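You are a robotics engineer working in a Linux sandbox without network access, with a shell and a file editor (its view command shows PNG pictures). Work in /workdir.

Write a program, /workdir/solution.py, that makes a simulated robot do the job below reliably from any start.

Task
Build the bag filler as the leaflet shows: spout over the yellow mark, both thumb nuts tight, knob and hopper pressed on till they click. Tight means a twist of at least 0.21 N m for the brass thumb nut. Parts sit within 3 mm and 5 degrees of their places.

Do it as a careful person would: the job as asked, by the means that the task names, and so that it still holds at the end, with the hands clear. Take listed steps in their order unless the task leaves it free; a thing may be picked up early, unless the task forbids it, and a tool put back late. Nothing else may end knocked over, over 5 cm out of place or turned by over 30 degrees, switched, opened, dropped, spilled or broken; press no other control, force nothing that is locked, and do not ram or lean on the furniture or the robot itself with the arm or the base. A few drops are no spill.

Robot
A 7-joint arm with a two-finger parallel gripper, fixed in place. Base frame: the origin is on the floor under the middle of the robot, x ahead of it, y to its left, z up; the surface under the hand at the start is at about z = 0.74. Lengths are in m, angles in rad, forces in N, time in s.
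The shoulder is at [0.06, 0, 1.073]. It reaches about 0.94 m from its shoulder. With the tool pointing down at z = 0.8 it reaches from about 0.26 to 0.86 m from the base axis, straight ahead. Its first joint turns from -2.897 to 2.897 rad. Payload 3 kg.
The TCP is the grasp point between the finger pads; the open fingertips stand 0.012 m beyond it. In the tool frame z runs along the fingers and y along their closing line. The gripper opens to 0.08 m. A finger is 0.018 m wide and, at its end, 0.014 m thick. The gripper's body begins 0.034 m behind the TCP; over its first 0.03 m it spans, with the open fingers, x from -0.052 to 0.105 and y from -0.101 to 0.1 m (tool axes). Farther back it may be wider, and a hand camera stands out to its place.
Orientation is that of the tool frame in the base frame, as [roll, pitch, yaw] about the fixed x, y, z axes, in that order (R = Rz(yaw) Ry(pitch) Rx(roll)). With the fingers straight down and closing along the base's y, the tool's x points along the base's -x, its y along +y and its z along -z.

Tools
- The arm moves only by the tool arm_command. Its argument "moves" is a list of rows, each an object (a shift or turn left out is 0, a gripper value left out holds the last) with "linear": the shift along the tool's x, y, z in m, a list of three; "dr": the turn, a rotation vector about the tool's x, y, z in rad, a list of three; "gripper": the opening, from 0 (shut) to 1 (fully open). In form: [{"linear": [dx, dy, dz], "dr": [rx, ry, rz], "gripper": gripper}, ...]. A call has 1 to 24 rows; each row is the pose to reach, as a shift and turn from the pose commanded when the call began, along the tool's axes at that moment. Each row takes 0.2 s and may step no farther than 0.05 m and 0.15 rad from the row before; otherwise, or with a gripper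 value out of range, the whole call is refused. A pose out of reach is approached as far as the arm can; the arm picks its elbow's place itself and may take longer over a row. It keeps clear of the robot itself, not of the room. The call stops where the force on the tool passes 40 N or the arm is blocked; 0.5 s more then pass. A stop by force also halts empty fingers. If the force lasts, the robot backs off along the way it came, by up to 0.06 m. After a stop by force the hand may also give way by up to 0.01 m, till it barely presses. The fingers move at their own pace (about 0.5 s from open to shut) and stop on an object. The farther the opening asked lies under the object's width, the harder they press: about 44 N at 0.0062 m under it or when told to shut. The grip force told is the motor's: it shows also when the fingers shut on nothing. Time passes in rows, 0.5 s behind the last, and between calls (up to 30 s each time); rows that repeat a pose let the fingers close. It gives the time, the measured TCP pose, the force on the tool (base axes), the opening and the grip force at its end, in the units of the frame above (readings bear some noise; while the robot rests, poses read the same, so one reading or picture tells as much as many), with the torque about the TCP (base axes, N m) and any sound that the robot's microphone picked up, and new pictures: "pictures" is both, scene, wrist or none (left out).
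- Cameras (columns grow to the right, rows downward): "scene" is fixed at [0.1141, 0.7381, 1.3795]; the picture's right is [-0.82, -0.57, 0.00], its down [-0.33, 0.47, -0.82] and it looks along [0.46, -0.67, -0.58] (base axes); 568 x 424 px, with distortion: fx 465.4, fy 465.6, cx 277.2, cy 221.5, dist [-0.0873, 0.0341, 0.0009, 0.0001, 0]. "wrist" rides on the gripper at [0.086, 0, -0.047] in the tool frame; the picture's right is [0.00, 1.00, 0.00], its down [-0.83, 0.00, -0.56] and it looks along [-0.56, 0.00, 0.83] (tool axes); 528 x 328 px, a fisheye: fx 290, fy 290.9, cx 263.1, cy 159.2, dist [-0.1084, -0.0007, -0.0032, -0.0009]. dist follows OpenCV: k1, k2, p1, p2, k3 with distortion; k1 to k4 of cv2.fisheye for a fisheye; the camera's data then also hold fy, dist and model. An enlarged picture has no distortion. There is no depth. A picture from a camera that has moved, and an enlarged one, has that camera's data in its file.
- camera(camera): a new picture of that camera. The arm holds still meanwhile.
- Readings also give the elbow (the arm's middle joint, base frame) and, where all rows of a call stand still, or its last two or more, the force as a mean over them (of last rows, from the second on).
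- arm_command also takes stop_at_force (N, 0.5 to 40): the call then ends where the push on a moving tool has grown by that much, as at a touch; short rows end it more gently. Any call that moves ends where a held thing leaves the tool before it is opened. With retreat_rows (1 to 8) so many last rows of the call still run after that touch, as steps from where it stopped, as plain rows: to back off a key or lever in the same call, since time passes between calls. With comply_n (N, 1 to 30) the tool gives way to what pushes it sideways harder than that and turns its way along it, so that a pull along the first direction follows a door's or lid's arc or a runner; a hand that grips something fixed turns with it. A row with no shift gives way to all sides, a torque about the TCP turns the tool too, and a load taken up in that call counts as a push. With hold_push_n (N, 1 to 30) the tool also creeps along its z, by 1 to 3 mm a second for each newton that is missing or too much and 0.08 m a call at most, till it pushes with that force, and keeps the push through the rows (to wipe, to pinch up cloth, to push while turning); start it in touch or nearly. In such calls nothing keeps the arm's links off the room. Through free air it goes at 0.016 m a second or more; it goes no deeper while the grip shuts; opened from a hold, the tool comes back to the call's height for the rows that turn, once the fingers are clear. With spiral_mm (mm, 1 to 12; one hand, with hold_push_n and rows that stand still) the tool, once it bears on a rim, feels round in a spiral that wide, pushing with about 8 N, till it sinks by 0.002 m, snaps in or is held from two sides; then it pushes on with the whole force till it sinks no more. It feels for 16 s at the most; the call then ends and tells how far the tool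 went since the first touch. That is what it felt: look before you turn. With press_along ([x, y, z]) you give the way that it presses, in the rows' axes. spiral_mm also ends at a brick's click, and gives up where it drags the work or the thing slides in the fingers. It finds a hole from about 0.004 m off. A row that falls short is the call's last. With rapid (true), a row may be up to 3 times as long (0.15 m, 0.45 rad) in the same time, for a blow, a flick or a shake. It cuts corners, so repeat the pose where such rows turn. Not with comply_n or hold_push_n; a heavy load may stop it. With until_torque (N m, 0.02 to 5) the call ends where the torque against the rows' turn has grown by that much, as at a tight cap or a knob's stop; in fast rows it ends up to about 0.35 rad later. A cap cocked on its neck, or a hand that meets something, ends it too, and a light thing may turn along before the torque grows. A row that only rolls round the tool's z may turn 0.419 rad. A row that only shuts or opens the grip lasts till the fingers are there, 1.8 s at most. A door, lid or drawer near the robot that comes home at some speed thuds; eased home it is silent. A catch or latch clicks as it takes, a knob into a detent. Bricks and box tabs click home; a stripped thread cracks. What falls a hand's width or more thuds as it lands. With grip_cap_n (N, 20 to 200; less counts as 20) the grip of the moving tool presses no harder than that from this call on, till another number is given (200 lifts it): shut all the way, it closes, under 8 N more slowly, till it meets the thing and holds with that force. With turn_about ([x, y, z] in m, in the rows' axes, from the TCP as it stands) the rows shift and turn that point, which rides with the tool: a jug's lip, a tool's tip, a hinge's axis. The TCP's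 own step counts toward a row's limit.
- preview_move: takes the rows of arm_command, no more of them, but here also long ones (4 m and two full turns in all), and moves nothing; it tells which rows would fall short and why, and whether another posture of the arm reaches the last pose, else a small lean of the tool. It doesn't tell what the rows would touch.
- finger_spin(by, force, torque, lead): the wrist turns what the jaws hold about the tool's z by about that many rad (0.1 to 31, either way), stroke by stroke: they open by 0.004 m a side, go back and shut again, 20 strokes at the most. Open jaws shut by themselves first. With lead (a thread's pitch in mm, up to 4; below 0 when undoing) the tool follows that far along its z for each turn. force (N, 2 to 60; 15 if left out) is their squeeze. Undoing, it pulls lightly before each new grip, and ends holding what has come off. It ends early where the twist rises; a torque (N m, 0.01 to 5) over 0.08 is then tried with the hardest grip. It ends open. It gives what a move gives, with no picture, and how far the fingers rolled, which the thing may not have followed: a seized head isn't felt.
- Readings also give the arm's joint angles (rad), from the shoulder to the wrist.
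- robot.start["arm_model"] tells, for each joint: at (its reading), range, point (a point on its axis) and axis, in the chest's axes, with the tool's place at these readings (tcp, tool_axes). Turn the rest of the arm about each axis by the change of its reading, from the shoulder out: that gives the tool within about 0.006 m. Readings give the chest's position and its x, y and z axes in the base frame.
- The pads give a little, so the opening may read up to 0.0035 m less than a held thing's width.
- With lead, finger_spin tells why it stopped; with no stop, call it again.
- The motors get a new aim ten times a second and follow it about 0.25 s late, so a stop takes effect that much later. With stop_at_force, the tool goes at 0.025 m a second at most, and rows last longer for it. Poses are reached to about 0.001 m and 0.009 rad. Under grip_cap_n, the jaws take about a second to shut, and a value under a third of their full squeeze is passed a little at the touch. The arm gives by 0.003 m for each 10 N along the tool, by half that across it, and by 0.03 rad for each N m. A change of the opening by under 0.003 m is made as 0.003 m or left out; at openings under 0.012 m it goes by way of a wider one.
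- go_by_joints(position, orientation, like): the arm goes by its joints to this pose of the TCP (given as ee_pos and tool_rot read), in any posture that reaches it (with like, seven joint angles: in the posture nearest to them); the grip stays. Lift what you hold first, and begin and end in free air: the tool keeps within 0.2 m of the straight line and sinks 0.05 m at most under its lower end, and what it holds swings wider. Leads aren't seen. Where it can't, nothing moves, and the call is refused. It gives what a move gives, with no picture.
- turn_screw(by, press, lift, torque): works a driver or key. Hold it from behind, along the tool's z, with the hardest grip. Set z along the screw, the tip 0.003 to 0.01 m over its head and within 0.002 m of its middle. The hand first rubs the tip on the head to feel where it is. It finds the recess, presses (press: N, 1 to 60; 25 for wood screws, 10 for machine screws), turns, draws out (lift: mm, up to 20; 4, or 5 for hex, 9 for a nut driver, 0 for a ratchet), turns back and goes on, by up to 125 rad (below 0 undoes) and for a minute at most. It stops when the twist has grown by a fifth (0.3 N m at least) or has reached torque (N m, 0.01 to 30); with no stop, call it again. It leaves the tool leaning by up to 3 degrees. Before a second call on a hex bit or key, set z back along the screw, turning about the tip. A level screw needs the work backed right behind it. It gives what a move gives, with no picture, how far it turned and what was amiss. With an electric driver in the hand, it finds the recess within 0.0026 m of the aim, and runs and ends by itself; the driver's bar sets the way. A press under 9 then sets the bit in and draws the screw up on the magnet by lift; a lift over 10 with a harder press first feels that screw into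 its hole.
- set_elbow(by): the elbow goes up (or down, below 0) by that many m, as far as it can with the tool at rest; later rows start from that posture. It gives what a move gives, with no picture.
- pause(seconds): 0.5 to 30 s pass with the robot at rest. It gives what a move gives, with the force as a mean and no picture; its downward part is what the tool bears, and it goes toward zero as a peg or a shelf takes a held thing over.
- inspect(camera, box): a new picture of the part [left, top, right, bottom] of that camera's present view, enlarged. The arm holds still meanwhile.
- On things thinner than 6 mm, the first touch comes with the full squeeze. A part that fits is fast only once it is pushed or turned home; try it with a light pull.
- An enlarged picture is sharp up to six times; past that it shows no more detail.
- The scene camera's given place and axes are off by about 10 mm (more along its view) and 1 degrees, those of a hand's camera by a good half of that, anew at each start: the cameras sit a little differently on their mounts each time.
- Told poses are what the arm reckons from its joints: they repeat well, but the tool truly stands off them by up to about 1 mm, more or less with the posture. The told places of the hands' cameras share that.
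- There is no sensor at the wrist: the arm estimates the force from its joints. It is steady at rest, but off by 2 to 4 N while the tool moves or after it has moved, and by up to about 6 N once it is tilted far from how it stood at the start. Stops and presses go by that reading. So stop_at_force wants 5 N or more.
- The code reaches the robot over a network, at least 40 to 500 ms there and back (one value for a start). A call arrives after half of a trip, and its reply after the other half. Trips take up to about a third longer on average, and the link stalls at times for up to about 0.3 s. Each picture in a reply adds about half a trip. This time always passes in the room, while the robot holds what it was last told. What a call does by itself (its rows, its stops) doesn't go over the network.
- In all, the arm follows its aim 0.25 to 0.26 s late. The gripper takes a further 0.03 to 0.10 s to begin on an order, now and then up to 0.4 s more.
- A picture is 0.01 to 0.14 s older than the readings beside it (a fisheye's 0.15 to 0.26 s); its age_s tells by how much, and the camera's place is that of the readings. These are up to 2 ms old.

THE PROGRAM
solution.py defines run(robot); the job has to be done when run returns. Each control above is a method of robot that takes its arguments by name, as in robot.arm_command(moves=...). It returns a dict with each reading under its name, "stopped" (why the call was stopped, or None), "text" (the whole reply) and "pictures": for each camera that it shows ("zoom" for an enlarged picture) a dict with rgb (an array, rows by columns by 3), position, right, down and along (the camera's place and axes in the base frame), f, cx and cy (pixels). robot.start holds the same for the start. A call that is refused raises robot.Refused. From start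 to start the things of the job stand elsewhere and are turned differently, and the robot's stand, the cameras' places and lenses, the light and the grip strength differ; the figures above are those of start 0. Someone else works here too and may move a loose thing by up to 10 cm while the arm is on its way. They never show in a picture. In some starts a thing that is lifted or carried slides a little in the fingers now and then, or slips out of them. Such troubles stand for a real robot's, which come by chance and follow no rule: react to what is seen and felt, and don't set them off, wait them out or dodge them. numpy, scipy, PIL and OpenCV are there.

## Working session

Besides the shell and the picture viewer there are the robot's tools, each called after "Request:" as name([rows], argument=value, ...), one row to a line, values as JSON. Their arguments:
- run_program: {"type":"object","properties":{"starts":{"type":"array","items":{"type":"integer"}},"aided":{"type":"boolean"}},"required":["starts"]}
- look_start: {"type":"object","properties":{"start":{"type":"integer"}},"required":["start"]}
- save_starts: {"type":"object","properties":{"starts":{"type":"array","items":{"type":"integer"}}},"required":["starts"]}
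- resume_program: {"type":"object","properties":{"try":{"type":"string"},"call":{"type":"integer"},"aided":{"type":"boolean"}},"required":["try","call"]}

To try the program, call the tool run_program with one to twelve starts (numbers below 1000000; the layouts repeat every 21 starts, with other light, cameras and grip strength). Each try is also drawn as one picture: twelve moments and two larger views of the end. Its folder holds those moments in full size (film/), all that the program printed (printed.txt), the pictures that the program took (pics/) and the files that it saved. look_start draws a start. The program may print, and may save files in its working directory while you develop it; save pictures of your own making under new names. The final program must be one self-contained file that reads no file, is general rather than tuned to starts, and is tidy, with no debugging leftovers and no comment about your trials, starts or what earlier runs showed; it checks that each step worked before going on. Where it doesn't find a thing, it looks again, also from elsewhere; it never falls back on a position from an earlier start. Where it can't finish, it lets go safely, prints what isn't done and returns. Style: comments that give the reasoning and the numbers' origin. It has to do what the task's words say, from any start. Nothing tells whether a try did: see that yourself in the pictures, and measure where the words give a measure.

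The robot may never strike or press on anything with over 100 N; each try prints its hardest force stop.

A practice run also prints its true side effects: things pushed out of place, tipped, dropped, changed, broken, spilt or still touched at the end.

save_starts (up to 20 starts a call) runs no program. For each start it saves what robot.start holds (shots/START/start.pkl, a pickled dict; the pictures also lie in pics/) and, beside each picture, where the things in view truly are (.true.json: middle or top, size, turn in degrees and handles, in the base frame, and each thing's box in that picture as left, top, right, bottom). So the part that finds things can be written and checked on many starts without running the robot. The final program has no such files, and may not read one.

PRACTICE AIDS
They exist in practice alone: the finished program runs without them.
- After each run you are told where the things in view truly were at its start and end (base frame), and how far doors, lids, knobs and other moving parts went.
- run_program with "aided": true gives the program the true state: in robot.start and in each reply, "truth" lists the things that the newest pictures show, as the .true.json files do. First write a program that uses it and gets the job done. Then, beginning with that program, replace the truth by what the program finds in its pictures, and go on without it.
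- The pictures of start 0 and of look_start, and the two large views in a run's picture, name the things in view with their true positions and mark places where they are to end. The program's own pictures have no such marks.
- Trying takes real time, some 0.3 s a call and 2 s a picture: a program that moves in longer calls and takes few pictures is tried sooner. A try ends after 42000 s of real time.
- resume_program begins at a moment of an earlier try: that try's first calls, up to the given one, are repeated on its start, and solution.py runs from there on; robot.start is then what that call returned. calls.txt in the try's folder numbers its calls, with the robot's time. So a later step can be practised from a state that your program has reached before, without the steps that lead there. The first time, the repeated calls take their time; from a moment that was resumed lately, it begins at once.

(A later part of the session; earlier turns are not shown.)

```bash
cd /workdir; cat src/40_arm.py src/50_plan.py
```

```text
# ---------------------------------------------------------------------------------------------
# The arm
# ---------------------------------------------------------------------------------------------

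# Link lengths, as they follow from the joint axes in robot.start["arm_model"].
SHOULDER = np.array([0.06, 0, 1.073])
UPPER_ARM, FOREARM, WRIST_OFFSET, HAND_LENGTH = 0.3266, 0.3928, 0.088, 0.207
FOREARM_BEND = 0.211       # joint 5's axis dips this much under the line from elbow to wrist
FULL_STRETCH = 0.714       # shoulder to wrist, with the elbow still a little bent
EASY_STRETCH = 0.695       # on the way, where the elbow may not be at its best place
LAST_JOINT = (-0.785, 2.862)   # middle and half width of joint 7's range
FULL_OPENING = 80 * MM
GUARD = 8                  # N that end a guarded move; the reading is off by up to 4 N on the way

Posture = namedtuple("Posture", "stretch joint6 joint7 links")


def posture(tool):
    """About how the arm stands, its elbow up; links are the middles of balls round the wrist."""
    along = tool[:3, 2]
    hub = tool[:3, 3] - HAND_LENGTH * along
    outward = unit((hub - SHOULDER) * [1, 1, 0])
    offset = unit(outward - (outward @ along) * along)
    wrist = hub - WRIST_OFFSET * offset
    stretch = np.linalg.norm(wrist - SHOULDER)
    cosine = (FOREARM ** 2 + stretch ** 2 - UPPER_ARM ** 2) / (2 * FOREARM * stretch)
    rise = np.arcsin((wrist - SHOULDER)[2] / stretch) - np.arccos(min(cosine, 1)) - FOREARM_BEND
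    forearm = outward * np.cos(rise) + [0, 0, np.sin(rise)]
    left = np.cross(offset, along)
    joint7 = np.arctan2(tool[:3, 1] @ offset, -tool[:3, 0] @ offset)
    # The forearm joins the wrist from the left, where it stands out by 0.13 m.
    links = [hub, wrist - 0.01 * left, wrist + 0.035 * left, wrist + 0.08 * left, wrist + 0.06 * left - 0.1 * forearm]
    return Posture(stretch, np.arctan2(forearm @ offset, forearm @ along),
                   LAST_JOINT[0] + wrap(joint7 - LAST_JOINT[0]), np.array(links))


def reachable(tool, stretch=FULL_STRETCH):
    """The margins on the joints' ranges leave room for the arm's own choice of elbow."""
    arm = posture(tool)
    return (0.24 < arm.stretch < stretch and -0.3 < arm.joint6 < 2.8
            and abs(arm.joint7 - LAST_JOINT[0]) < LAST_JOINT[1] - 0.2)


def azimuth(position):
    return np.arctan2(position[1], position[0] - SHOULDER[0])


def around(radius, angle, z, pitch=0.0, twist=0.0):
    """A hand pose by its distance and azimuth from the shoulder."""
    return hand_pose((SHOULDER[0] + radius * np.cos(angle), radius * np.sin(angle), z), angle - twist, pitch)


def drawn_in(tool, stretch=EASY_STRETCH):
    """The pose, moved towards the shoulder if the arm would be overstretched."""
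    while posture(tool).stretch > stretch:
        tool = shift(*-2 * MM * unit((tool[:3, 3] - SHOULDER) * [1, 1, 0])) @ tool
    return tool


def swing(start, end, step):
    """The way between two hand poses, laid on the floor: round the shoulder, with joint 7 turning evenly."""
    a, b = (np.array([apart(tool, pose(SHOULDER)), azimuth(tool[:3, 3]), posture(tool).joint7, pitch_of(tool)])
            for tool in (start, end))
    length = np.hypot(b[0] - a[0], max(a[0], b[0]) * (b[1] - a[1]))
    count = int(max(length / step, np.hypot(b[1] - b[2] - a[1] + a[2], b[3] - a[3]) / 0.13)) + 2
    return [around(radius, angle, 0, pitch, np.arctan2(np.sin(joint7) * np.cos(pitch), np.cos(joint7)))
            for radius, angle, joint7, pitch in np.linspace(a, b, count)]


def finger_boxes(opening):
    """The finger on the +y side, tip and root, as (low, high) in the tool's frame."""
    return np.array([[(-9, 0, -6), (9, 16, 12)], [(-11, 0, -34), (11, 28, -6)]]) * MM + [0, opening / 2, 0]


# The gripper's body; the narrow camera and the box opposite it; the flange with its handle.
BODY_BOXES = np.array([[(-32, -101, -160), (32, 101, -34)], [(-52, -22, -160), (105, 22, -34)],
                       [(-65, -101, -200), (65, 101, -100)]]) * MM
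LINK_RADIUS = 0.056


def box_corners(boxes):
    """Corners of the boxes and of their mirror images across the closing line's middle."""
    corners = np.array([c for low, high in boxes for c in itertools.product(*zip(low, high))])
    return np.vstack([corners, corners * [1, -1, 1]])


def gap(tool, boxes, points):
    """Least distance from the points to the boxes and their mirror images; below 0 inside."""
    if not len(points):
        return np.inf
    local = carry(inv(tool), points)
    local[:, 1] = np.abs(local[:, 1])
    beyond = np.maximum(boxes[:, None, 0] - local, local - boxes[:, None, 1])
    return (np.linalg.norm(np.maximum(beyond, 0), axis=-1) + np.minimum(beyond.max(-1), 0)).min()


def body_gap(tool, points):
    """Room round the gripper's body, the camera and the wrist, the table included."""
    links = posture(tool).links
    return min(gap(tool, BODY_BOXES, points), carry(tool, box_corners(BODY_BOXES))[:, 2].min() - TABLE,
               np.linalg.norm(points - links[:, None], axis=-1).min(initial=np.inf) - LINK_RADIUS,
               links[:, 2].min() - TABLE - LINK_RADIUS)


class Arm:
    """Moves, grips and takes pictures. `pose` is measured; `aim` is what rows are relative to."""

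    def __init__(self, robot):
        self.robot = robot
        self.clicked = False
        self.note(robot.start)
        self.aim = self.pose
        self.lens = View(robot.start["pictures"]["wrist"])
        self.told_mount = inv(self.pose) @ self.lens.told
        self.mount_error = np.eye(4)

    @property
    def mount(self):
        return self.told_mount @ self.mount_error

    def note(self, reply):
        self.reply = reply
        self.pose = pose(reply["ee_pos"], Rotation.from_euler("xyz", reply["tool_rot"]).as_matrix())
        self.width = reply["width"]
        heard = reply["text"].partition("heard:")[2].partition("\n")[0]
        self.clicked |= "snap" in heard or "click" in heard

    def follow(self, poses, still=0, **options):
        """Runs through the poses, then stands still for some rows. False if the arm stopped early."""
        poses = poses + poses[-1:] * still
        for first in range(0, len(poses), 21):
            batch = poses[first:first + 21]
            rows = [as_six(inv(self.aim) @ target).tolist() for target in batch]
            self.note(self.robot.arm_command(moves=[{"linear": row[:3], "dr": row[3:]} for row in rows], **options))
            if self.reply["stopped"] or "out of reach" in self.reply["text"]:
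                self.aim = self.pose
                return False
            self.aim = batch[-1]
        return True

    def move(self, target, step=0.045, still=0, **options):
        return self.follow(line(self.aim, target, step), still, **options)

    def probe(self, target, step):
        """A move that ends at a touch. The reading also jumps in free air, so a stop is tried twice."""
        return any(self.move(target, step, still=1, stop_at_force=GUARD) for _ in range(2))

    def spiral(self):
        """From a touch on a rim, feels round for the hole and sinks into it."""
        down = (self.pose[:3, :3].T @ [0, 0, -1]).tolist()
        self.note(self.robot.arm_command(moves=[{}] * 3, hold_push_n=GUARD, spiral_mm=4, press_along=down))
        self.aim = self.pose

    def roll(self, angle, step, opening=None, **options):
        """Sets the opening, then turns about the tool's z along the rods' thread. False if stopped."""
        angles = np.linspace(0, angle, int(abs(angle) / step) + 2)
        rows = [{"linear": [0, 0, THREAD_PITCH * a / (2 * np.pi)], "dr": [0, 0, a]} for a in angles.tolist()]
        if opening is not None:
            rows[0]["gripper"] = opening / FULL_OPENING
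        self.note(self.robot.arm_command(moves=rows, **options))
        self.aim = self.pose if self.reply["stopped"] else self.aim @ pose(rows[-1]["linear"]) @ turn(z=angle)
        return not self.reply["stopped"]

    def settle(self, target):
        """In free air: takes out what the joints' friction left over, about 0.5 mm and 4 mrad."""
        for _ in range(3):
            error = as_six(inv(self.pose) @ target)
            if np.linalg.norm(error[:3]) < 0.35 * MM and np.linalg.norm(error[3:]) < 0.003:
                break
            self.aim = self.pose
            self.move(target, still=1)
        self.aim = target

    def untwist(self):
        """Brings the elbow back towards the plane of shoulder and hand. Only for high up in free air."""
        joints, plain = np.array([self.reply["joint angles"]] * 2)
        plain[[0, 2, 4, 6]] = azimuth(self.pose[:3, 3]), 0, 0, posture(self.pose).joint7
        say("untwist", joints * 100, plain * 100, self.pose[:3, 3] * 1e3, self.pose[:3, 2] * 100)  # DEV
        for share in (1, 0.5, 0.25):
            with contextlib.suppress(self.robot.Refused):
                self.note(self.robot.go_by_joints(position=self.reply["ee_pos"], orientation=self.reply["tool_rot"],
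                                                  like=(joints + share * (plain - joints)).tolist()))
                self.aim = self.pose
                say("untwisted", share, np.array(self.reply["joint angles"]) * 100)  # DEV
                return

    def fingers(self, opening, **options):
        row = {"gripper": float(np.clip(opening / FULL_OPENING, 0, 1))}
        self.note(self.robot.arm_command(moves=[row] * 2, **options))

    def view_from(self, tool, view=None):
        """The view as the calibrated camera has it at this tool pose, the fingers masked out."""
        if view is None:
            view = self.lens
            view.told = tool @ self.told_mount
        view.pose = view.told @ self.mount_error
        view.usable[:] = 1
        boxes = finger_boxes(self.width) + np.array([[-2], [2]]) * MM
        for corners in box_corners(boxes).reshape(-1, 8, 3):
            cv2.fillConvexPoly(view.usable, view.hull(carry(inv(self.mount), corners)), 0)
        return view

    def box_round(self, points):
        """The part of the picture with these points. Enlarged past four times, edges only get softer."""
        pixels = np.clip(self.view_from(self.pose).project(points), 0, self.lens.size)
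        half = np.maximum((pixels.max(0) - pixels.min(0)) / 2, 66)
        middle = np.clip((pixels.max(0) + pixels.min(0)) / 2, half, self.lens.size - half)
        return np.r_[middle - half, middle + half].astype(int).tolist()

    def picture(self, box):
        view = View(self.robot.inspect(camera="wrist", box=box)["pictures"]["zoom"])
        return self.view_from(self.pose, view)

# ---------------------------------------------------------------------------------------------
# Choosing a grasp that suits both ends of a move
# ---------------------------------------------------------------------------------------------

# Width between the pads; the place for the TCP in the part's frame (mm); the range of the tool's
# pitch and its other turns from fingers down (degrees); the best first. The fingertips reach 12 mm
# farther. Parts that go on beside a rod's tip are gripped high, so that the palm stays over the
# tip. The spout sinks into the bed, so only the fingertips hold its flange. The hopper is wider
# than the jaws and is pinched by its wall. Where room is short the slide is taken by its tab, and
# a lying sleeve by its ends. The steep pitches are for parts that have fallen over.
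Grip = namedtuple("Grip", "width x y z pitches yaw roll", defaults=[(0, 75), 0, 0])
FROM_ABOVE, SLANTING, FROM_BELOW = (0, 35), (35, 75), (105, 180)
ALONG_PLATE = (0, -20, 20, -35, 35, -50, 50, -65, 65)
GRIPS = {
    "long sleeve": [Grip(20, 0, 0, 93, FROM_ABOVE), Grip(20, 0, 0, 68, SLANTING), Grip(20, 0, 0, 48, (75, 90))],
    "short sleeve": [Grip(20, 0, 0, 27), Grip(20, 0, 0, 22), Grip(20, 0, 0, 13.5, (75, 90)),
                     Grip(27, 0, 0, 13.5, roll=90)],
    "bed": [Grip(56, x, 0, 13.5) for x in ALONG_PLATE],
    "top plate": [Grip(52, x, 0, 13.5) for x in ALONG_PLATE],
    "spout": [Grip(41, 0, 0, 46.5, FROM_ABOVE), Grip(33, 0, 0, 18, (35, 105)), Grip(32, 0, 0, 10, FROM_BELOW)],
    "slide": [*(Grip(44, x, 0, 27) for x in (-8, -30, -55, 57)), Grip(27, 25.9, -42, 22, yaw=90)],
    "nut": [Grip(29.5, 0, 0, 17), Grip(29.5, 0, 0, 10.5, (75, 105)), Grip(29.5, 0, 0, 0, FROM_BELOW)],
    "knob": [Grip(27, 0, 0, 23, (0, 105))],
    "hopper": [Grip(3, 0, 43.5, 73), Grip(3, 0, -43.5, 73), Grip(48, 0, 0, 6, FROM_BELOW)],
    "lid": [Grip(24, 0, 0, 27)],
}
LEAST_ROOM = 2.5 * MM      # twice the error of a measured place
AMPLE_ROOM = 15 * MM
PLAY = 5 * MM              # between each pad and the part on the way down

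# The jaws come down `aside` of the grasp, and may feel a width that is `slack` off the expected one.
Pick = namedtuple("Pick", "cost tool grasp width opening aside slack", defaults=[0.0, 0.0])
Plan = namedtuple("Plan", "cost pick place drop")


def symmetries(kind):
    """The turns of a part that leave it as it is."""
    count = {"bed": 1, "slide": 1, "top plate": 2}.get(kind, 24)
    return [turn(z=angle) for angle in np.arange(count) * 2 * np.pi / count]


def grasps(kind, askew):
    """Tool poses in the part's frame, with how awkward each is and its width; the plainest first.

    Jaws that stand askew to the part may tip it a little. That does for setting it aside.
    """
    found = [(abs(pitch) / 20 + abs(roll) / 6 + 0.15 * rank + (grip.yaw + grip.roll) / 90, grip.width * MM,
              hand_pose(np.array(grip[1:4]) * MM, np.radians(grip.yaw + flip)) @ turn(x=np.radians(grip.roll))
              @ turn(y=np.radians(pitch)) @ turn(x=np.radians(roll)))
             for rank, grip in enumerate(GRIPS[kind])
             for flip in ((0, 180) if kind in PLATES else (0,))
             for pitch in range(-175, 181, 5) if grip.pitches[0] <= abs(pitch) <= grip.pitches[1]
             for roll in ((0, -8, 8, -16, 16) if askew and abs(pitch) < 30 else (0,))]
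    return sorted(found, key=lambda entry: entry[0])


def strain(tool, opening, obstacles, floor=TABLE):
    """How tight a hand pose is, 0 with ample room all round; and the least room.

    The floor is what a part rests on; the fingertips are kept off it by other means.
    """
    body, fingers = body_gap(tool, obstacles), gap(tool, finger_boxes(opening), obstacles[obstacles[:, 2] > floor + MM])
    arm = posture(tool)
    cost = (2 * max(0, 1 - body / AMPLE_ROOM) ** 2 + max(0, 1 - fingers / (AMPLE_ROOM / 2)) ** 2
            + 0.02 * (arm.joint7 - LAST_JOINT[0]) ** 2 + max(0, arm.stretch - 0.68) * 10)
    return cost, min(body, fingers)


def pick_strain(tool, opening, obstacles, floor):
    """A slanting hand needs more room on its way in and out than where it stands."""
    cost, room = strain(tool, opening, obstacles, floor)
    if tool[2, 2] > -0.98 and room > 0:
        way = [backed_off(tool, 20 * MM), backed_off(tool, 45 * MM), lifted(tool, 45 * MM), lifted(tool, 90 * MM)]
        room = min(room, *(strain(passed, opening, obstacles)[1] for passed in way))
    return cost, room


def hovering(tool, points):
    """Where the hand stands to measure the part that these points are on, before it grips there."""
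    return backed_off(tool, points[:, 2].max() + 35 * MM - tool[2, 3])


def can_grip_from(tool, points):
    return reachable(tool) and reachable(hovering(tool, points)) and gap(tool, BODY_BOXES, points) >= LEAST_ROOM


def lowest_tip(tool, opening):
    return carry(tool, box_corners(finger_boxes(opening)))[:, 2].min()


def best_pick(part, grasp, width, obstacles, least_room):
    """Where room is short the jaws open less, or come down off the middle of a plate and draw it in."""
    options, own, foot = [], part.points(), part.foot()
    approaches = [(PLAY, 0), (PLAY / 2, 0)] + [(7 * MM, way * 4.5 * MM) for way in (-1, 1) if part.kind in PLATES]
    ends = [np.eye(4), shift(z=part.shape.height) @ turn(y=np.pi)] if "sleeve" in part.kind else [np.eye(4)]
    for place in (part.pose @ end @ spin for end in ends for spin in symmetries(part.kind)):
        square = place @ grasp
        slope = square[2, 1]   # of the closing line
        if abs(slope) > 0.3 or square[2, 2] > -0.6:
            continue
        for play, aside in approaches:
            # A leaning fingertip's corner reaches lower, so the pads go higher up the part; but
            # past 7 mm the higher pad has too little of it.
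            opening, upward = width + 2 * play, unit(np.array([0, 0, 1]) - slope * square[:3, 1])
            raised = max(0, foot + 1.5 * MM - lowest_tip(square, opening)) / upward[2]
            closed = shift(*raised * upward) @ square
            tool = closed @ shift(y=aside)
            if raised + abs(slope) * width / 2 > 7 * MM or not can_grip_from(tool, own):
                continue
            cost, room = pick_strain(tool, opening, obstacles, foot)
            if room >= least_room:
                cost += 0.5 * (play != PLAY) + 2 * abs(slope)
                askew = min(abs(grasp[2, 1]), 1 - abs(grasp[2, 1]))   # a pad then meets the part's edge first
                options.append(Pick(cost, tool, inv(place) @ closed, width, opening, aside, (3.5 + 25 * askew) * MM))
                if room > 2 * LEAST_ROOM:
                    break
    return min(options, key=lambda pick: pick.cost, default=None)


def rough_pick(part, obstacles, least_room):
    """A grip from whichever side has room, the narrower the better; None if there is none.

    The jaws may turn the part, so this only does for getting it out into the open.
    """
    options, own, foot = [], part.points(), part.foot()
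    length = (part.shape.high - part.shape.low) * ([1, 0, 0] if part.kind in PLATES else [0, 0, 1])
    shares, pitches = (0, -1, 1) if length.max() > 35 * MM else (0,), (0, -15, 15, -25, 30, -35, 45)
    for share, yaw, pitch, rise in itertools.product(shares, np.arange(0, 360, 15), pitches, (0, 7 * MM)):
        tool = hand_pose(carry(part.pose, part.shape.middle + 0.3 * share * length), *np.radians([yaw, pitch]))
        tool = lifted(tool, max(rise, foot + 1.5 * MM - lowest_tip(tool, 0)))
        local = carry(inv(tool), own)
        between = local[(np.abs(local[:, 0]) < 11 * MM) & (local[:, 2] < 14 * MM), 1]
        tool, width = tool @ shift(y=(between.min() + between.max()) / 2), np.ptp(between)
        opening = width + 1.5 * PLAY
        if opening < FULL_OPENING and can_grip_from(tool, own):
            cost, room = pick_strain(tool, opening, obstacles, foot)
            if room >= least_room:
                cost += (width + rise) / 0.02 + abs(pitch) / 30 + abs(share)
                options.append(Pick(cost, tool, inv(part.pose) @ tool, width, opening, slack=0.7 * width))
    return min(options, key=lambda pick: pick.cost, default=None)


def on_edge(part):
    return part.kind in PLATES and part.lean() > 45


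def best_shove(part, obstacles, untouchable, bare, least_room):
    """Start and end of a push with the shut fingers that brings the part 70 mm into the open, or None.

    A plate on its edge is pushed high up on its upper face, so that it falls on its underside;
    the top plate is the same on both sides.
    """
    options, own, middle, foot = [], part.points(), part.middle(), part.foot()
    under_top, stroke = (3 * MM, 0.4) if on_edge(part) else (26 * MM, 1.1)
    z = max(foot + 16 * MM, own[:, 2].max() - under_top)
    others, table = cKDTree(untouchable[untouchable[:, 2] > foot + MM]), cv2.convexHull(np.float32(bare))
    for heading in np.radians(np.arange(0, 360, 20)):
        frame = level(*middle[:2], z, heading)
        way = frame[:3, 0] * 70 * MM
        free = [others.query(own + share * way)[0].min() for share in np.linspace(0, stroke, 6)]
        facing = -frame[:3, 0] @ part.pose[:3, 2]
        off_table = cv2.pointPolygonTest(table, (middle + way)[:2].tolist(), False) < 0
        if (min(free) < min(free[0], 10 * MM) - MM or off_table
                or (on_edge(part) and (abs(facing) if part.kind == "top plate" else facing) < 0.9)):
            continue
        local = carry(inv(frame), own)
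        behind = local[np.abs(local[:, 1]) < 30 * MM, 0].min()
        # The shut fingers stand out by 11 mm along the tool's x and by 28 mm across it.
        for (twist, stand_off), pitch in itertools.product(((0, 18), (90, 34), (180, 18), (270, 34)), (0, -0.3, 0.3)):
            start = frame @ hand_pose((behind - stand_off * MM, 0, 0), np.radians(twist), pitch)
            stations = [shift(*share * way) @ start for share in np.linspace(0, stroke, 4)]
            if all(map(reachable, stations)) and can_grip_from(start, own):
                costs, rooms = zip(*(pick_strain(tool, 0, obstacles, foot) for tool in stations))
                if min(rooms) >= least_room:
                    outward = abs(np.linalg.norm((middle + way - SHOULDER)[:2]) - 0.5)
                    cost = max(costs) + abs(pitch) + 20 * (outward - min(free[-1], 0.1))
                    options.append((cost, start, stations[-1]))
    return min(options, key=lambda option: option[0])[1:] if options else None


def best_place(kind, pick, goal, obstacles, most_drop):
    """Where the hand finds no room at the seat, it lets go higher and the part slides home."""
    options = []
    for same in symmetries(kind):
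        tool = goal @ same @ pick.grasp
        drop = max(0.0, TABLE - lowest_tip(tool, pick.width))
        while drop <= most_drop and reachable(lifted(tool, drop)):
            cost, room = strain(lifted(tool, drop), pick.width + PLAY, obstacles)
            if room >= LEAST_ROOM:
                options.append(Plan(pick.cost + cost + drop / 0.02, pick, tool, drop))
                break
            drop += LEAST_ROOM - room + 0.5 * MM
    return min(options, key=lambda plan: plan.cost, default=None)


def plan_move(part, goal, at_part, at_goal, least_room, most_drop=0.0, askew=False):
    """The easiest way to take the part to the goal in one grasp, or None."""
    best, enough = None, np.inf
    for awkward, width, grasp in grasps(part.kind, askew):
        if awkward >= enough:
            break
        pick = best_pick(part, grasp, width, at_part, least_room)
        plan = pick and best_place(part.kind, pick._replace(cost=pick.cost + awkward), goal, at_goal, most_drop)
        if plan and not (best and best.cost <= plan.cost):
            best, enough = plan, min(plan.cost, awkward + 1.5)
    return best


# The leaflet's steps (heights in mm). A part meets its host `entry` above its seat there. It may be
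# let go as high above it as the first of `drops` that leaves the hand room: the spout's thin flange
# can wedge in its hole after a longer fall. Screwing or pressing then takes a part `sink` deeper.
Step = namedtuple("Step", "kind host seat entry sink drops")
STEPS = [Step(kind, host, shift(x, y, z * MM), entry * MM, sink * MM, drops)
         for kind, host, x, y, z, entry, sink, *drops in (
    ("long sleeve", "base", -ROD_X, 0, 14, 160, 0, 50),
    ("long sleeve", "base", ROD_X, 0, 14, 160, 0, 50),
    ("bed", "base", 0, 0, 109, 65, 0, 26),
    ("spout", "bed", MARK_X, 0, -31.5, 41, 0, 13, 18, 27),
    ("short sleeve", "base", -ROD_X, 0, 119, 55, 0, 20),
    ("short sleeve", "base", ROD_X, 0, 119, 55, 0, 20),
    ("slide", "bed", 0, 0, 10, 6, 0, 2),
    ("top plate", "base", 0, 0, 146, 28, 0, 0),
    ("nut", "base", -ROD_X, 0, 163, 11, 7, 3),
    ("nut", "base", ROD_X, 0, 163, 11, 7, 3),
    ("knob", "slide", *PIN, 20, 12, 2, 3),
    ("hopper", "top plate", 0, 0, 1.5, 8.5, 1.5, 0),
    ("lid", "hopper", 0, 0, 71.5, 6, 0, 0))]
```

```bash
cd /workdir; cat src/60_job.py
```

```text
# ---------------------------------------------------------------------------------------------
# The workplace: what is where, and getting about in it
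# ---------------------------------------------------------------------------------------------

CRUISE = TABLE + ROD_TOP + 18 * MM   # the empty hand keeps above this on its way
SKIM = TABLE + 45 * MM               # a load keeps above this, which clears the pegs and the small parts
SKIM_ROOM = 25 * MM                  # the arm lags behind its aim and so cuts corners by up to 10 mm
OWN_AREA = 0.66                      # this job's parts lie so near its base; other jobs' parts look alike
SURVEY_HEIGHT = 1.08                 # the fingertips pass 70 mm over the leaning leaflets
SURVEY_BOX = [113, 0, 413, 300]      # 60 degrees across: neighbouring views overlap by half

# Turn from the azimuth, pitch, height over the mark and distance back from it. Turns round the
# tool's axis tell the camera's place, and different heights tell its direction.
CALIBRATION_POSES = [(0, 0.3, 0.28, 0), (0, 0, 0.2, 0.05), (0, -0.2, 0.25, 0.12), (-1.5, 0, 0.2, 0.03),
                     (-1.5, 0, 0.34, 0.03), (1.5, 0, 0.34, 0.03), (1.5, 0, 0.2, 0.03), (3, 0, 0.2, 0), (3, 0, 0.32, 0)]


class Trouble(Exception):
    """Something is not as the plan has it."""


class WrongWayUp(Trouble):
    """A close look has put right what the survey told, so only the plan has to be made anew."""


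class Workplace:
    def __init__(self, robot):
        self.arm = Arm(robot)
        self.loose = []                   # parts still to be mounted
        self.built = []                   # the base and all that is on it
        self.doubted = []                 # parts that a closer look did not bear out
        self.boards = []                  # the leaflets
        self.clutter = np.zeros((0, 3))   # points on everything else
        self.touched = np.zeros((0, 3))   # where the fingertips may have met something unseen
        self.lost = None                  # the part that last went missing, where it did
        self.bare = np.zeros((0, 2))      # level places with bare table round them
        self.held = self.grasp = None     # the part in the fingers, and the tool's pose in its frame
        self.held_width = 0.0             # as read when it was gripped
        self.surveys = 0

    def things(self, *without):
        return [thing for thing in self.loose + self.built if thing not in (*without, self.held)]

    def obstacles(self, near, *without, radius=0.3):
        points = np.vstack([self.clutter, self.touched] + [thing.points() for thing in self.things(*without)])
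        return points[np.linalg.norm(points[:, :2] - near[:2, 3], axis=1) < radius]

    def load_boxes(self):
        """Boxes round the fingers and what they hold."""
        boxes = list(finger_boxes(self.arm.width))
        if self.held:
            points = carry(inv(self.grasp), self.held.shape.cloud)
            points = np.vstack([points, points * [1, -1, 1]])
            boxes.append([points.min(0), points.max(0)])
        return np.array(boxes)

    def room(self, tool):
        points = self.obstacles(tool)
        return min(body_gap(tool, points), gap(tool, self.load_boxes(), points))

    def heights(self, way, first, last):
        """The empty hand flies over everything. A load rises only for what is in its way: should it
        slip out, a short fall leaves it standing, while after a long one it may roll off the table."""
        corners = box_corners(np.vstack([self.load_boxes(), BODY_BOXES]))
        hangs = [-carry(tool, corners)[:, 2].min() for tool in way]
        top = max(CRUISE + max(hangs), min(first, last))
        while top < 1.15 and any(self.room(drawn_in(lifted(tool, top))) < AMPLE_ROOM for tool in way):
            top += 0.02
        if not self.held:
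            return np.linspace(max(top, first), max(top, last), len(way))

        def lowest(tool, hang):
            levels = np.linspace(top, SKIM + hang, 12)
            for z, lower in zip(levels, levels[1:]):
                below = drawn_in(lifted(tool, lower))
                if not reachable(below) or self.room(below) < SKIM_ROOM:
                    return z
            return levels[-1]

        return ndimage.maximum_filter1d(list(map(lowest, way, hangs)), 3)

    def route(self, target, stretch):
        """Straight up, across, and straight down to the target."""
        start = self.arm.aim
        stations = [start, target]
        if apart(start, target) > 0.03 or np.linalg.norm(as_six(inv(start) @ target)[3:]) > 0.15:
            way = swing(start, target, 0.025 if self.held else 0.04)
            stations[1:1] = map(lifted, way, self.heights(way, start[2, 3], target[2, 3]))
        path = [tool for a, b in zip(stations, stations[1:]) for tool in line(a, b)]
        # Close to its two ends the way may be as far out as they are.
        ends = [(end[2, 3], posture(end).stretch, end) for end in (start, target)]
        path = [drawn_in(tool, max([stretch] + [far + MM - 0.3 * max(0, tool[2, 3] - z - 0.05) - apart(tool, end)
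                                                for z, far, end in ends])) for tool in path]
        return [tool for a, b in zip([start] + path, path) for tool in line(a, b, 0.049)]

    def travel(self, target):
        """Where a row falls short, the rest of the way is taken nearer to the shoulder."""
        arm = self.arm
        for stretch in EASY_STRETCH - np.array([0, 0.02, 0.04]):
            # Joints 1 and 3 creep in opposite senses on each round trip, till joint 1 meets its end.
            if abs(arm.reply["joint angles"][2]) > 1.1 and not self.held:
                arm.follow(self.route(drawn_in(lifted(arm.aim, 1.13 - arm.aim[2, 3]), 0.56), stretch))
                if arm.pose[2, 3] > 1.05:
                    arm.untwist()
            arrived = arm.follow(self.route(target, stretch), still=2)
            self.feel_for_part()
            if arrived:
                return
            if arm.reply["stopped"]:
                break
        raise Trouble("the arm was stopped on its way")

    def feel_for_part(self):
        """Jaws that lose their part shut further, maybe on a rod, so they are opened before any move."""
        empty = self.arm.width < 0.6 * self.held_width - 0.5 * MM or "left the tool" in self.arm.reply["text"]
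        if self.held and empty:
            self.lost, self.held = Thing(self.held.kind, self.arm.pose @ inv(self.grasp)), None
            self.arm.fingers(self.held_width + PLAY)
            raise Trouble(f"the {self.lost.kind} slipped out of the fingers")

    # ----- Looking from near by -----

    def occluders(self, thing, tool):
        others = [other for other in self.things(thing) if apart(other.pose, thing.pose) < 0.25]
        if self.held and self.held is not thing:
            others.append(Thing(self.held.kind, tool @ inv(self.grasp)))
        return others

    def viewpoint(self, thing, like):
        """A free pose, much like the given one, that shows as much of the thing's edges as can be."""
        distance = 0.16 + 0.45 * (thing.shape.high - thing.shape.low).max()
        options = []
        # The camera looks 0.6 rad off the tool's axis. Past a held plate it has to look sideways.
        twists, pitches = np.arange(-3, 5) * np.pi / 4, (pitch_of(like), -0.3, 0, 0.4)
        for twist, pitch, aside, farther in itertools.product(twists, pitches, (0, -0.7, 0.7), (1, 1.35)):
            sight = unit(np.array([-0.5, aside, 0.87])) * distance * farther + self.arm.mount[:3, 3]
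            cost = 0.15 * abs(twist) + 0.5 * abs(pitch - pitch_of(like)) + 0.3 * abs(aside) + 0.3 * (farther - 1)
            options.append((cost, hand_pose(thing.middle(), yaw_of(like) + twist, pitch) @ shift(*-sight)))
        best, least = None, np.inf
        for cost, tool in sorted(options, key=lambda option: option[0]):
            if cost >= least:
                break
            if reachable(tool, EASY_STRETCH) and self.room(tool) > AMPLE_ROOM:
                view = self.arm.view_from(tool)
                seen = len(outline(view, thing.shape, thing.pose, self.occluders(thing, tool))[0])
                cost += 2 * (1 - seen / len(thing.shape.edges((inv(thing.pose) @ view.pose)[:3, 3])[0]))
                if cost < least:
                    best, least = tool, cost
        if best is None:
            raise Trouble(f"there is no view of the {thing.kind}")
        return best

    def picture_of(self, thing, margin=8 * MM):
        """Takes in the edges that show from here, and a margin round them."""
        arm = self.arm
        edges = outline(arm.view_from(arm.pose), thing.shape, thing.pose, self.occluders(thing, arm.pose))[0]
        points = carry(thing.pose, edges if len(edges) else thing.shape.corners)
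        return arm.picture(arm.box_round(np.vstack([points + margin * way for way in (*np.eye(3), *-np.eye(3))])))

    def measure(self, thing, views, across, up):
        """Fits a thing at rest within so many mm; returns pose and support."""
        lean = thing.lean()
        turns = 4 if thing.kind in (*PLATES, "base") else 20 * (30 < lean < 150)
        tilts = 5 * (thing in self.loose and np.abs(lean - np.array(LOOKS[thing.kind].leans)).min() > 1)
        return fit(views, thing.shape, thing.pose, spans(across, across, up, tilts, tilts, turns),
                   others=self.occluders(thing, self.arm.pose), frame=shift(*thing.middle()))

    def look_at(self, thing, like, across, expected):
        """The pose of a thing at about its known height, or None; and the views taken.

        If it doesn't show well, or is farther off than expected, a wider view from a second side is tried.
        """
        views, seen = [], None
        for twist, margin in ((0, 8 * MM), (1.5, 30 * MM)):
            self.travel(self.viewpoint(thing, turn(z=twist) @ like))
            views.append(self.picture_of(thing, margin))
            found, support = self.measure(thing, views[-1:], across, 2.5)
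            say("look", thing.kind, as_six(inv(thing.pose) @ found) * 1e3, support)  # DEV
            if support > 0.5:
                seen = self.levelled(thing, found, thing.pose[2, 3], views[-1:])
                if apart(seen, thing.pose) < expected:
                    break
        return seen, views

    def levelled(self, thing, found, z, views):
        """One view tells a height only to 1 mm. Where it is known, a second fit is held to it."""
        before, thing.pose = thing.pose, lifted(found, z - found[2, 3])
        found, thing.pose = self.measure(thing, views, 3, 0)[0], before
        return found

    def move_base(self, place):
        change = place @ inv(self.built[0].pose)
        for thing in self.built:
            thing.pose = change @ thing.pose

    # ----- Looking round -----

    def ring(self, radius, pitch, first, last):
        angles = np.linspace(first, last, int((last - first) / 0.36) + 2)
        if azimuth(self.arm.aim[:3, 3]) > angles.mean():
            angles = angles[::-1]
        views = []
        for angle in angles:
            self.travel(drawn_in(around(radius, angle, SURVEY_HEIGHT, pitch)))
            views.append(self.arm.picture(SURVEY_BOX))
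        return views

    def views_round(self, place):
        """Views from all sides, slanting by 30 degrees: these also show what lies under the assembly."""
        views = []
        for twist in np.arange(-2, 4) * np.pi / 3 + 0.3:
            above = level(*place[:2, 3], SURVEY_HEIGHT, azimuth(place[:3, 3]) + twist) @ shift(-0.14)
            tool = drawn_in(above @ turn(y=np.pi))
            if reachable(tool):
                self.travel(tool)
                views.append(self.arm.picture(SURVEY_BOX))
        return views

    def calibrate(self, base):
        self.built = [Thing("base", base)]
        mark = Thing("mark", base @ MARK_ON_BASE)
        views = []
        for twist, pitch, height, back in CALIBRATION_POSES:
            yaw = azimuth(mark.pose[:3, 3]) + twist
            self.travel(drawn_in(hand_pose(carry(level(*mark.pose[:3, 3], yaw), [-back, 0, height]), yaw, pitch)))
            views.append(self.picture_of(mark, 25 * MM))
        solution = calibrate(views, base)
        if solution is None:
            self.built = []
            raise Trouble("the yellow mark is not where it seemed to be")
        self.arm.mount_error, self.built[0].pose = solution

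    def look_round(self):
        """Finds the base, all parts that aren't on it yet and the clutter; each time from other places.

        The inner ring of views covers the whole table. The outer one looks steeply at its far
        half, beside and behind the base, where small parts stand in front of the leaflet.
        """
        odd, wider = self.surveys % 2, 0.1 * (self.surveys % 3)
        self.surveys += 1
        self.arm.fingers(FULL_OPENING)
        views = self.ring(0.42 + 0.06 * odd, 0.25 + 0.1 * odd, -1.3 - wider, 1.5 + wider / 2)
        base = find_base(Survey(views), self.built)
        if not self.built:
            if base is None:
                raise Trouble("the base is not to be seen")
            self.calibrate(base)
            views = [self.arm.view_from(None, view) for view in views]
        elif base is not None and apart(base, self.built[0].pose) > 4 * MM:
            self.move_base(base)
        towards = azimuth(self.built[0].pose[:3, 3])
        views += self.ring(0.7 - 0.05 * odd, 0.2, towards - 1.1 - wider, towards + 0.6 + wider)
        if self.lost:
            views += self.views_round(self.lost.pose)
        self.take_stock(Survey(views))

    def take_stock(self, survey):
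        before = self.loose + [self.lost] * bool(self.lost)

        def penalty(part):
            """For being far from where such a part was, and for each time that a closer look found none."""
            distance = min([apart(other.pose, part.pose) for other in before if other.kind == part.kind], default=0)
            doubts = sum(other.kind == part.kind and apart(other.pose, part.pose) < 15 * MM for other in self.doubted)
            return np.clip(distance - 0.12, 0, 0.25) + 0.3 * doubts

        # A leaflet whose foot is hidden now is still there. Its drawings look much like parts.
        self.boards += [new for new in survey.leaflets() if all(apart(new.pose, old.pose) > 0.1 for old in self.boards)]
        for board in self.boards:
            survey.on_table &= ~survey.within(board.points(), 0)
        survey.on_table &= survey.within(self.built[0].middle()[None], OWN_AREA)
        self.loose = []
        for kind in filter(GRIPS.get, LOOKS):
            missing = sum(step.kind == kind for step in STEPS[len(self.built) - 1:])
            if missing:
                self.loose += find_parts(survey, kind, missing, self.things(), self.built, penalty)
        self.clutter = np.vstack([survey.clutter(self.things() + self.boards), *map(Thing.points, self.boards)])
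        self.bare = survey.bare
```

```bash
cd /workdir; sed -n 1,270p src/70_mount.py
```

```text
# ---------------------------------------------------------------------------------------------
# The job
# ---------------------------------------------------------------------------------------------

TIGHT = 0.4         # N m: the 0.21 asked for, plus the 0.19 by which the reading wanders
SEATED = 2.8 * MM   # within the 3 mm asked for
ATTEMPTS = 8        # for each step


class Job(Workplace):
    def __init__(self, robot):
        super().__init__(robot)
        self.first_sight = self.first_support = None   # of the held part, right after the grip
        self.resting = None                            # how it lay, as on the table over the origin
        self.unfastened = False                        # the last part has yet to be screwed or pressed
        self.least_room = LEAST_ROOM                   # for a pick; less as a last resort

    # ----- Picking and setting down -----

    def see_in_hand(self, expected):
        """The part's pose in the tool's frame, its support, and how far that is from the expected.

        The pads centre it, but it can slide and tip. A round part's tilt and a plate's lengthwise
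        place are hard to see, so each greater change has to fit clearly better than a lesser one.
        """
        part, tool = self.held, self.arm.pose
        part.pose = tool @ expected
        views = [self.picture_of(part, 12 * MM)]
        twist = 0.7 * (part.kind in PLATES)
        found, support = fit(views, part.shape, part.pose, spans(1.5, 1, 1.5, yaw=twist),
                             spans(0.5, 0.5, 0.5, pitch=0.2, yaw=twist), frame=tool)
        unchanged = found
        for across, along in ((1.5, 6), (6, 6), (16, 16)):
            spread = spans(across, 1, along, pitch=along, yaw=twist)
            other, rival = fit(views, part.shape, part.pose, spread, frame=tool)
            if rival > support + CLEARLY_MORE:
                found, support = other, rival
        if found is not unchanged:
            # The search went by the outline that was expected; a tipped part shows another.
            other, rival = fit(views, part.shape, found, spans(4, 1, 4, pitch=4, yaw=twist), frame=tool)
            if rival > support + CLEARLY_MORE / 2:
                found, support = other, rival
        moves = carry(found, part.shape.corners) - carry(part.pose, part.shape.corners)
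        return inv(tool) @ found, support, np.linalg.norm(moves, axis=1).max()

    def follow_slide(self):
        """Corrects the grasp by what the part has moved since it was gripped; True if it has.

        Comparing with the first sight cancels the fit's bias along the line of sight.
        """
        seen, support, moved = self.see_in_hand(self.first_sight)
        say("slide", as_six(seen @ inv(self.first_sight)) * 1e3, support, moved * 1e3)  # DEV
        if support < 0.55 * self.first_support:
            self.arm.move(self.arm.aim)
            self.feel_for_part()
            raise Trouble(f"the {self.held.kind} is no longer as it was gripped")
        if moved > 1.2 * MM:
            self.grasp, self.first_sight = inv(seen) @ self.first_sight @ self.grasp, seen
        return moved > 1.2 * MM

    def check_way_up(self, nut, found, support, views):
        """A nut's wheel looks the same from both sides, but stands 5 mm higher when the neck is down."""
        others = self.things(nut)

        def rating(place, support):
            return support - abs(grounded(Thing("nut", place), others) - place)[2, 3] / (25 * MM)

        before, nut.pose = nut.pose, nut.pose @ shift(z=nut.shape.height) @ turn(y=np.pi)
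        rival, rival_support = self.measure(nut, views, 12, 10)
        say("way up", rating(found, support), rating(rival, rival_support))  # DEV
        if rating(rival, rival_support) > max(rating(found, support), 0.45):
            nut.pose = grounded(Thing("nut", rival), others)
            raise WrongWayUp("it lies the other way up")
        nut.pose = before

    def aim_at(self, part):
        """Measures a part from over it. A plate that was shifted along itself still meets many of its
        edges where they were, so plates are sought farther round."""
        views = [self.picture_of(part, 14 * MM)]
        found, support = self.measure(part, views, 40 if part.kind in PLATES else 12, 10)
        say("hover", (found - part.pose)[:3, 3] * 1e3, support, part.foot(), part.lean())  # DEV
        if part.kind == "nut" and abs(found[2, 2]) > 0.9:
            self.check_way_up(part, found, support, views)
        if support < SOME_SUPPORT:
            self.doubted.append(part)
        if support < SOME_SUPPORT or apart(found, part.pose) > 14 * MM:
            raise Trouble(f"the {part.kind} is not where it was seen")
        part.pose = self.levelled(part, found, grounded(Thing(part.kind, found), self.things(part))[2, 3], views)

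    def pick(self, part, pick):
        arm = self.arm
        reach = pick.grasp @ shift(y=pick.aside)
        part.pose = pick.tool @ inv(reach)
        arm.fingers(pick.opening)
        self.travel(hovering(pick.tool, part.points()))
        self.aim_at(part)
        tool = part.pose @ reach
        if arm.probe(backed_off(tool, 15 * MM), 12 * MM):
            arm.settle(backed_off(tool, 15 * MM))
            arm.probe(tool, 4 * MM)
        if np.linalg.norm((arm.pose - tool)[:3, 3]) > 2.5 * MM:
            tips = box_corners(finger_boxes(pick.opening)[:1])
            self.touched = np.vstack([self.touched, carry(arm.pose, tips[tips[:, 2] > 0])])
            arm.move(backed_off(arm.aim, 30 * MM), 15 * MM)
            raise Trouble(f"the fingers did not get round the {part.kind}")
        arm.fingers(0, grip_cap_n=30 if part.kind == "hopper" else 200)   # its wall is thin plastic
        say("grip", arm.width * 1e3, arm.reply["gripper_force"], arm.reply["force"], as_six(inv(tool) @ arm.pose) * 1e3)  # DEV
        if abs(arm.width - pick.width + MM) > pick.slack or arm.width < 0.5 * MM:
            arm.fingers(pick.opening)
            arm.move(backed_off(arm.aim, 30 * MM), 15 * MM)
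            self.doubted.append(part)
            raise Trouble(f"what the fingers felt was not the {part.kind}")
        # Where the hand stands off its aim, the part lies that much off, unless the pads centre it.
        self.grasp = pick.grasp @ nudge(as_six(inv(tool) @ arm.pose) * [1, 0, 1, 0, 1, 0])
        self.held, self.held_width = part, arm.width
        self.resting = turn(z=-yaw_of(tool)) @ shift(*-part.middle()[:2], TABLE - part.foot()) @ part.pose
        self.first_sight, self.first_support, off = self.see_in_hand(inv(self.grasp))
        say("first", as_six(self.first_sight @ self.grasp) * 1e3, self.first_support, off * 1e3)  # DEV
        if off > 3 * MM:
            self.grasp = inv(self.first_sight)
        # Slowly off a peg (22 mm high) that it may stand on. No part weighs over 3 N, and none is forced.
        free = arm.move(lifted(tool, 30 * MM), 10 * MM, stop_at_force=25)
        self.feel_for_part()
        if not free:
            self.let_go(part.pose)
            self.doubted.append(part)
            raise Trouble(f"the {part.kind} does not come up")

    def let_go(self, place):
        self.arm.fingers(self.held_width + PLAY + 3 * MM)
        self.held.pose, self.held = place, None
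        self.arm.move(lifted(self.arm.aim, 30 * MM), 15 * MM)

    def free_places(self, part, resting):
        """Level frames on the floor with bare table for the resting part; roomy and near ones first.

        Their x runs across the arm, since the hand can lean farthest to the sides.
        """
        taken, bare = cKDTree(self.obstacles(part.pose, part, radius=2.0)[:, :2]), cKDTree(self.bare)
        places = []
        for radius, angle in itertools.product(np.arange(0.36, 0.66, 0.04), np.arange(-1.5, 1.5, 0.1)):
            for twist in (np.pi / 2, 0)[:1 + (part.kind in PLATES)]:
                place = level(*around(radius, angle, 0)[:3, 3], angle + twist)
                ground = carry(place @ resting, part.shape.cloud[::7])[:, :2]
                free = taken.query(ground)[0].min()
                near_base = apart(place, self.built[0].pose) < OWN_AREA - 0.1
                if free > 25 * MM and near_base and bare.query(ground)[0].max() < 15 * MM:
                    places.append((apart(place, part.pose) - 6 * min(free, 0.14) + abs(radius - 0.5), place))
        return [place for _, place in sorted(places, key=lambda pair: pair[0])]

    def set_down(self, tool):
        place = tool @ inv(self.grasp)
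        self.travel(lifted(tool, 30 * MM))
        self.follow_slide()
        self.travel(lifted(place, 15 * MM) @ self.grasp)
        self.arm.probe(lifted(place, -MM) @ self.grasp, 2 * MM)
        self.feel_for_part()
        self.let_go(place)

    def clear_top(self, part):
        """Takes the loose things that stand on a part off it."""
        for thing in self.loose:
            under_foot = carry(inv(part.pose), [*thing.middle()[:2], thing.foot() - 5 * MM])
            if thing is not part and part.shape.holds(under_foot) and not self.put_aside(thing):
                raise Trouble(f"the {thing.kind} stands on the {part.kind}")

    def put_aside(self, part, suits=lambda moved: True, askew=True):
        """Takes the part to a free place, as near to upright as can be; False if there is no way.

        So close to the table the hand can't turn by a right angle. A squat part is then let go still
        leaning, as little as can be, and tips the rest of the way: a knob from 27 degrees, a nut from 40.
        """
        self.clear_top(part)
        kind, now, obstacles = part.kind, part.lean(), self.obstacles(part.pose, part)
        for lean in (lean for lean in LOOKS[kind].leans if lean < now + 25):
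            places = self.free_places(part, rest(kind, lean, TABLE))[:12:4]
            for short in (0,) if now - lean < 45 or kind == "long sleeve" else (0, 10, 20, 30):
                for place in places:
                    goal = place @ rest(kind, lean + short, TABLE)
                    plan = plan_move(part, goal, obstacles, self.obstacles(place, part), self.least_room,
                                     askew=askew and kind != "long sleeve" and now < 45)
                    if not plan:
                        break
                    moved = Thing(kind, place @ rest(kind, lean, TABLE))
                    if lean or suits(moved):
                        say("aside", kind, place[:2, 3] * 1e3, np.degrees([pitch_of(plan.pick.tool), plan.pick.tool[2, 1], pitch_of(plan.place)]), now, lean, short, plan.cost)  # DEV
                        self.pick(part, plan.pick)
                        self.set_down(plan.place)
                        if short:
                            part.pose = moved.pose
                        return True
        return False

    def make_room(self, part):
        """Puts aside a neighbour that keeps the hand from the part; False if that is no help."""
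        def free_without(*others):
            obstacles = self.obstacles(part.pose, part, *others)
            return any(best_pick(part, grasp, width, obstacles, self.least_room)
                       for _, width, grasp in grasps(part.kind, False))

        near = cKDTree(part.points())
        distance = {thing: near.query(thing.points())[0].min() for thing in self.loose if thing is not part}
        neighbours = sorted((thing for thing in distance if distance[thing] < 0.11), key=distance.get)
        if free_without() or not free_without(*neighbours):
            return False
        return any(map(self.put_aside, [thing for thing in neighbours if free_without(thing)] or neighbours))

    def dislodge(self, part):
        """The last resort for a part that can't be gripped properly: lifts or pushes it out of its place."""
        obstacles = self.obstacles(part.pose, part)
        if part.lean() > 1 and not on_edge(part) and (pick := rough_pick(part, obstacles, self.least_room)):
            say("rough", np.degrees(pitch_of(pick.tool)), pick.width * 1e3, pick.cost)  # DEV
            self.pick(part, pick)
            return True
        shove = best_shove(part, obstacles, self.obstacles(part.pose, *self.loose), self.bare, self.least_room)
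        # The close look makes sure that nothing foreign is pushed.
        if not shove or self.look_at(part, shove[0], 12, 12 * MM)[0] is None:
            return False
        start, end = shove
        say("shove", start[:3, 3] * 1e3, end[:3, 3] * 1e3, np.degrees(pitch_of(start)))  # DEV
        self.arm.fingers(0, grip_cap_n=20)
        self.travel(hovering(start, part.points()))
        if self.arm.probe(start, 6 * MM):
            self.arm.probe(end, 5 * MM)
        self.arm.move(backed_off(self.arm.aim, 50 * MM), 15 * MM)
        self.lost = part
        return True

    def prepare(self, step, goal):
        """A part for the step and a plan for it. Where no one grasp will do, it is first stood elsewhere."""
        def plan_for(thing):
            plans = (plan_move(thing, goal, self.obstacles(thing.pose, part), self.obstacles(goal, part),
                               self.least_room, drop * MM) for drop in step.drops)
            return next(filter(None, plans), None)

        parts = [thing for thing in self.loose if thing.kind == step.kind]
        if not parts:
            self.doubted = []
            raise Trouble(f"no {step.kind} is to be seen")
        # The highest first: that one stands on something, and may be in the other's way.
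        part = max(parts, key=lambda thing: round(thing.middle()[2] / 0.003) - apart(thing.pose, goal))
        self.clear_top(part)
        for _ in range(6):
            plan = plan_for(part)
            # A fallen part is best stood up first; only the short sleeve is squared well enough by the pads.
            ready = plan and (part.lean() < 1 or part.kind == "short sleeve")
            if not ready and self.put_aside(part, plan_for, askew=False):
                continue
            if plan:
                say("plan", plan.cost, np.degrees([pitch_of(plan.pick.tool), pitch_of(plan.place)]), plan.drop * 1e3, posture(plan.pick.tool).stretch * 1e3, plan.pick.grasp[:3, 3] * 1e3, plan.pick.aside * 1e3)  # DEV
                return part, plan
            if not (self.make_room(part) or self.put_aside(part, plan_for)):
                break
        if self.dislodge(part):
            raise Trouble(f"the {part.kind} lay too awkwardly to be gripped")
        self.doubted.append(part)
        self.least_room, self.touched = MM, self.touched[:0]
        raise Trouble(f"there is no way to grip the {part.kind}")

    # ----- Mounting -----

    def find_host(self, host, like):
        """One view errs by about 1 mm, so a small difference is only taken by half."""
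        found, _ = self.look_at(host, like, 8 if host.kind in ("base", "slide") else 3, 3 * MM)
        if found is None:
            raise Trouble(f"the {host.kind} is not where it was")
        change = inv(host.pose) @ found
        say("host", as_six(change) * 1e3)  # DEV
        if np.abs(carry(change, host.shape.corners) - host.shape.corners).max() < 3 * MM:
```

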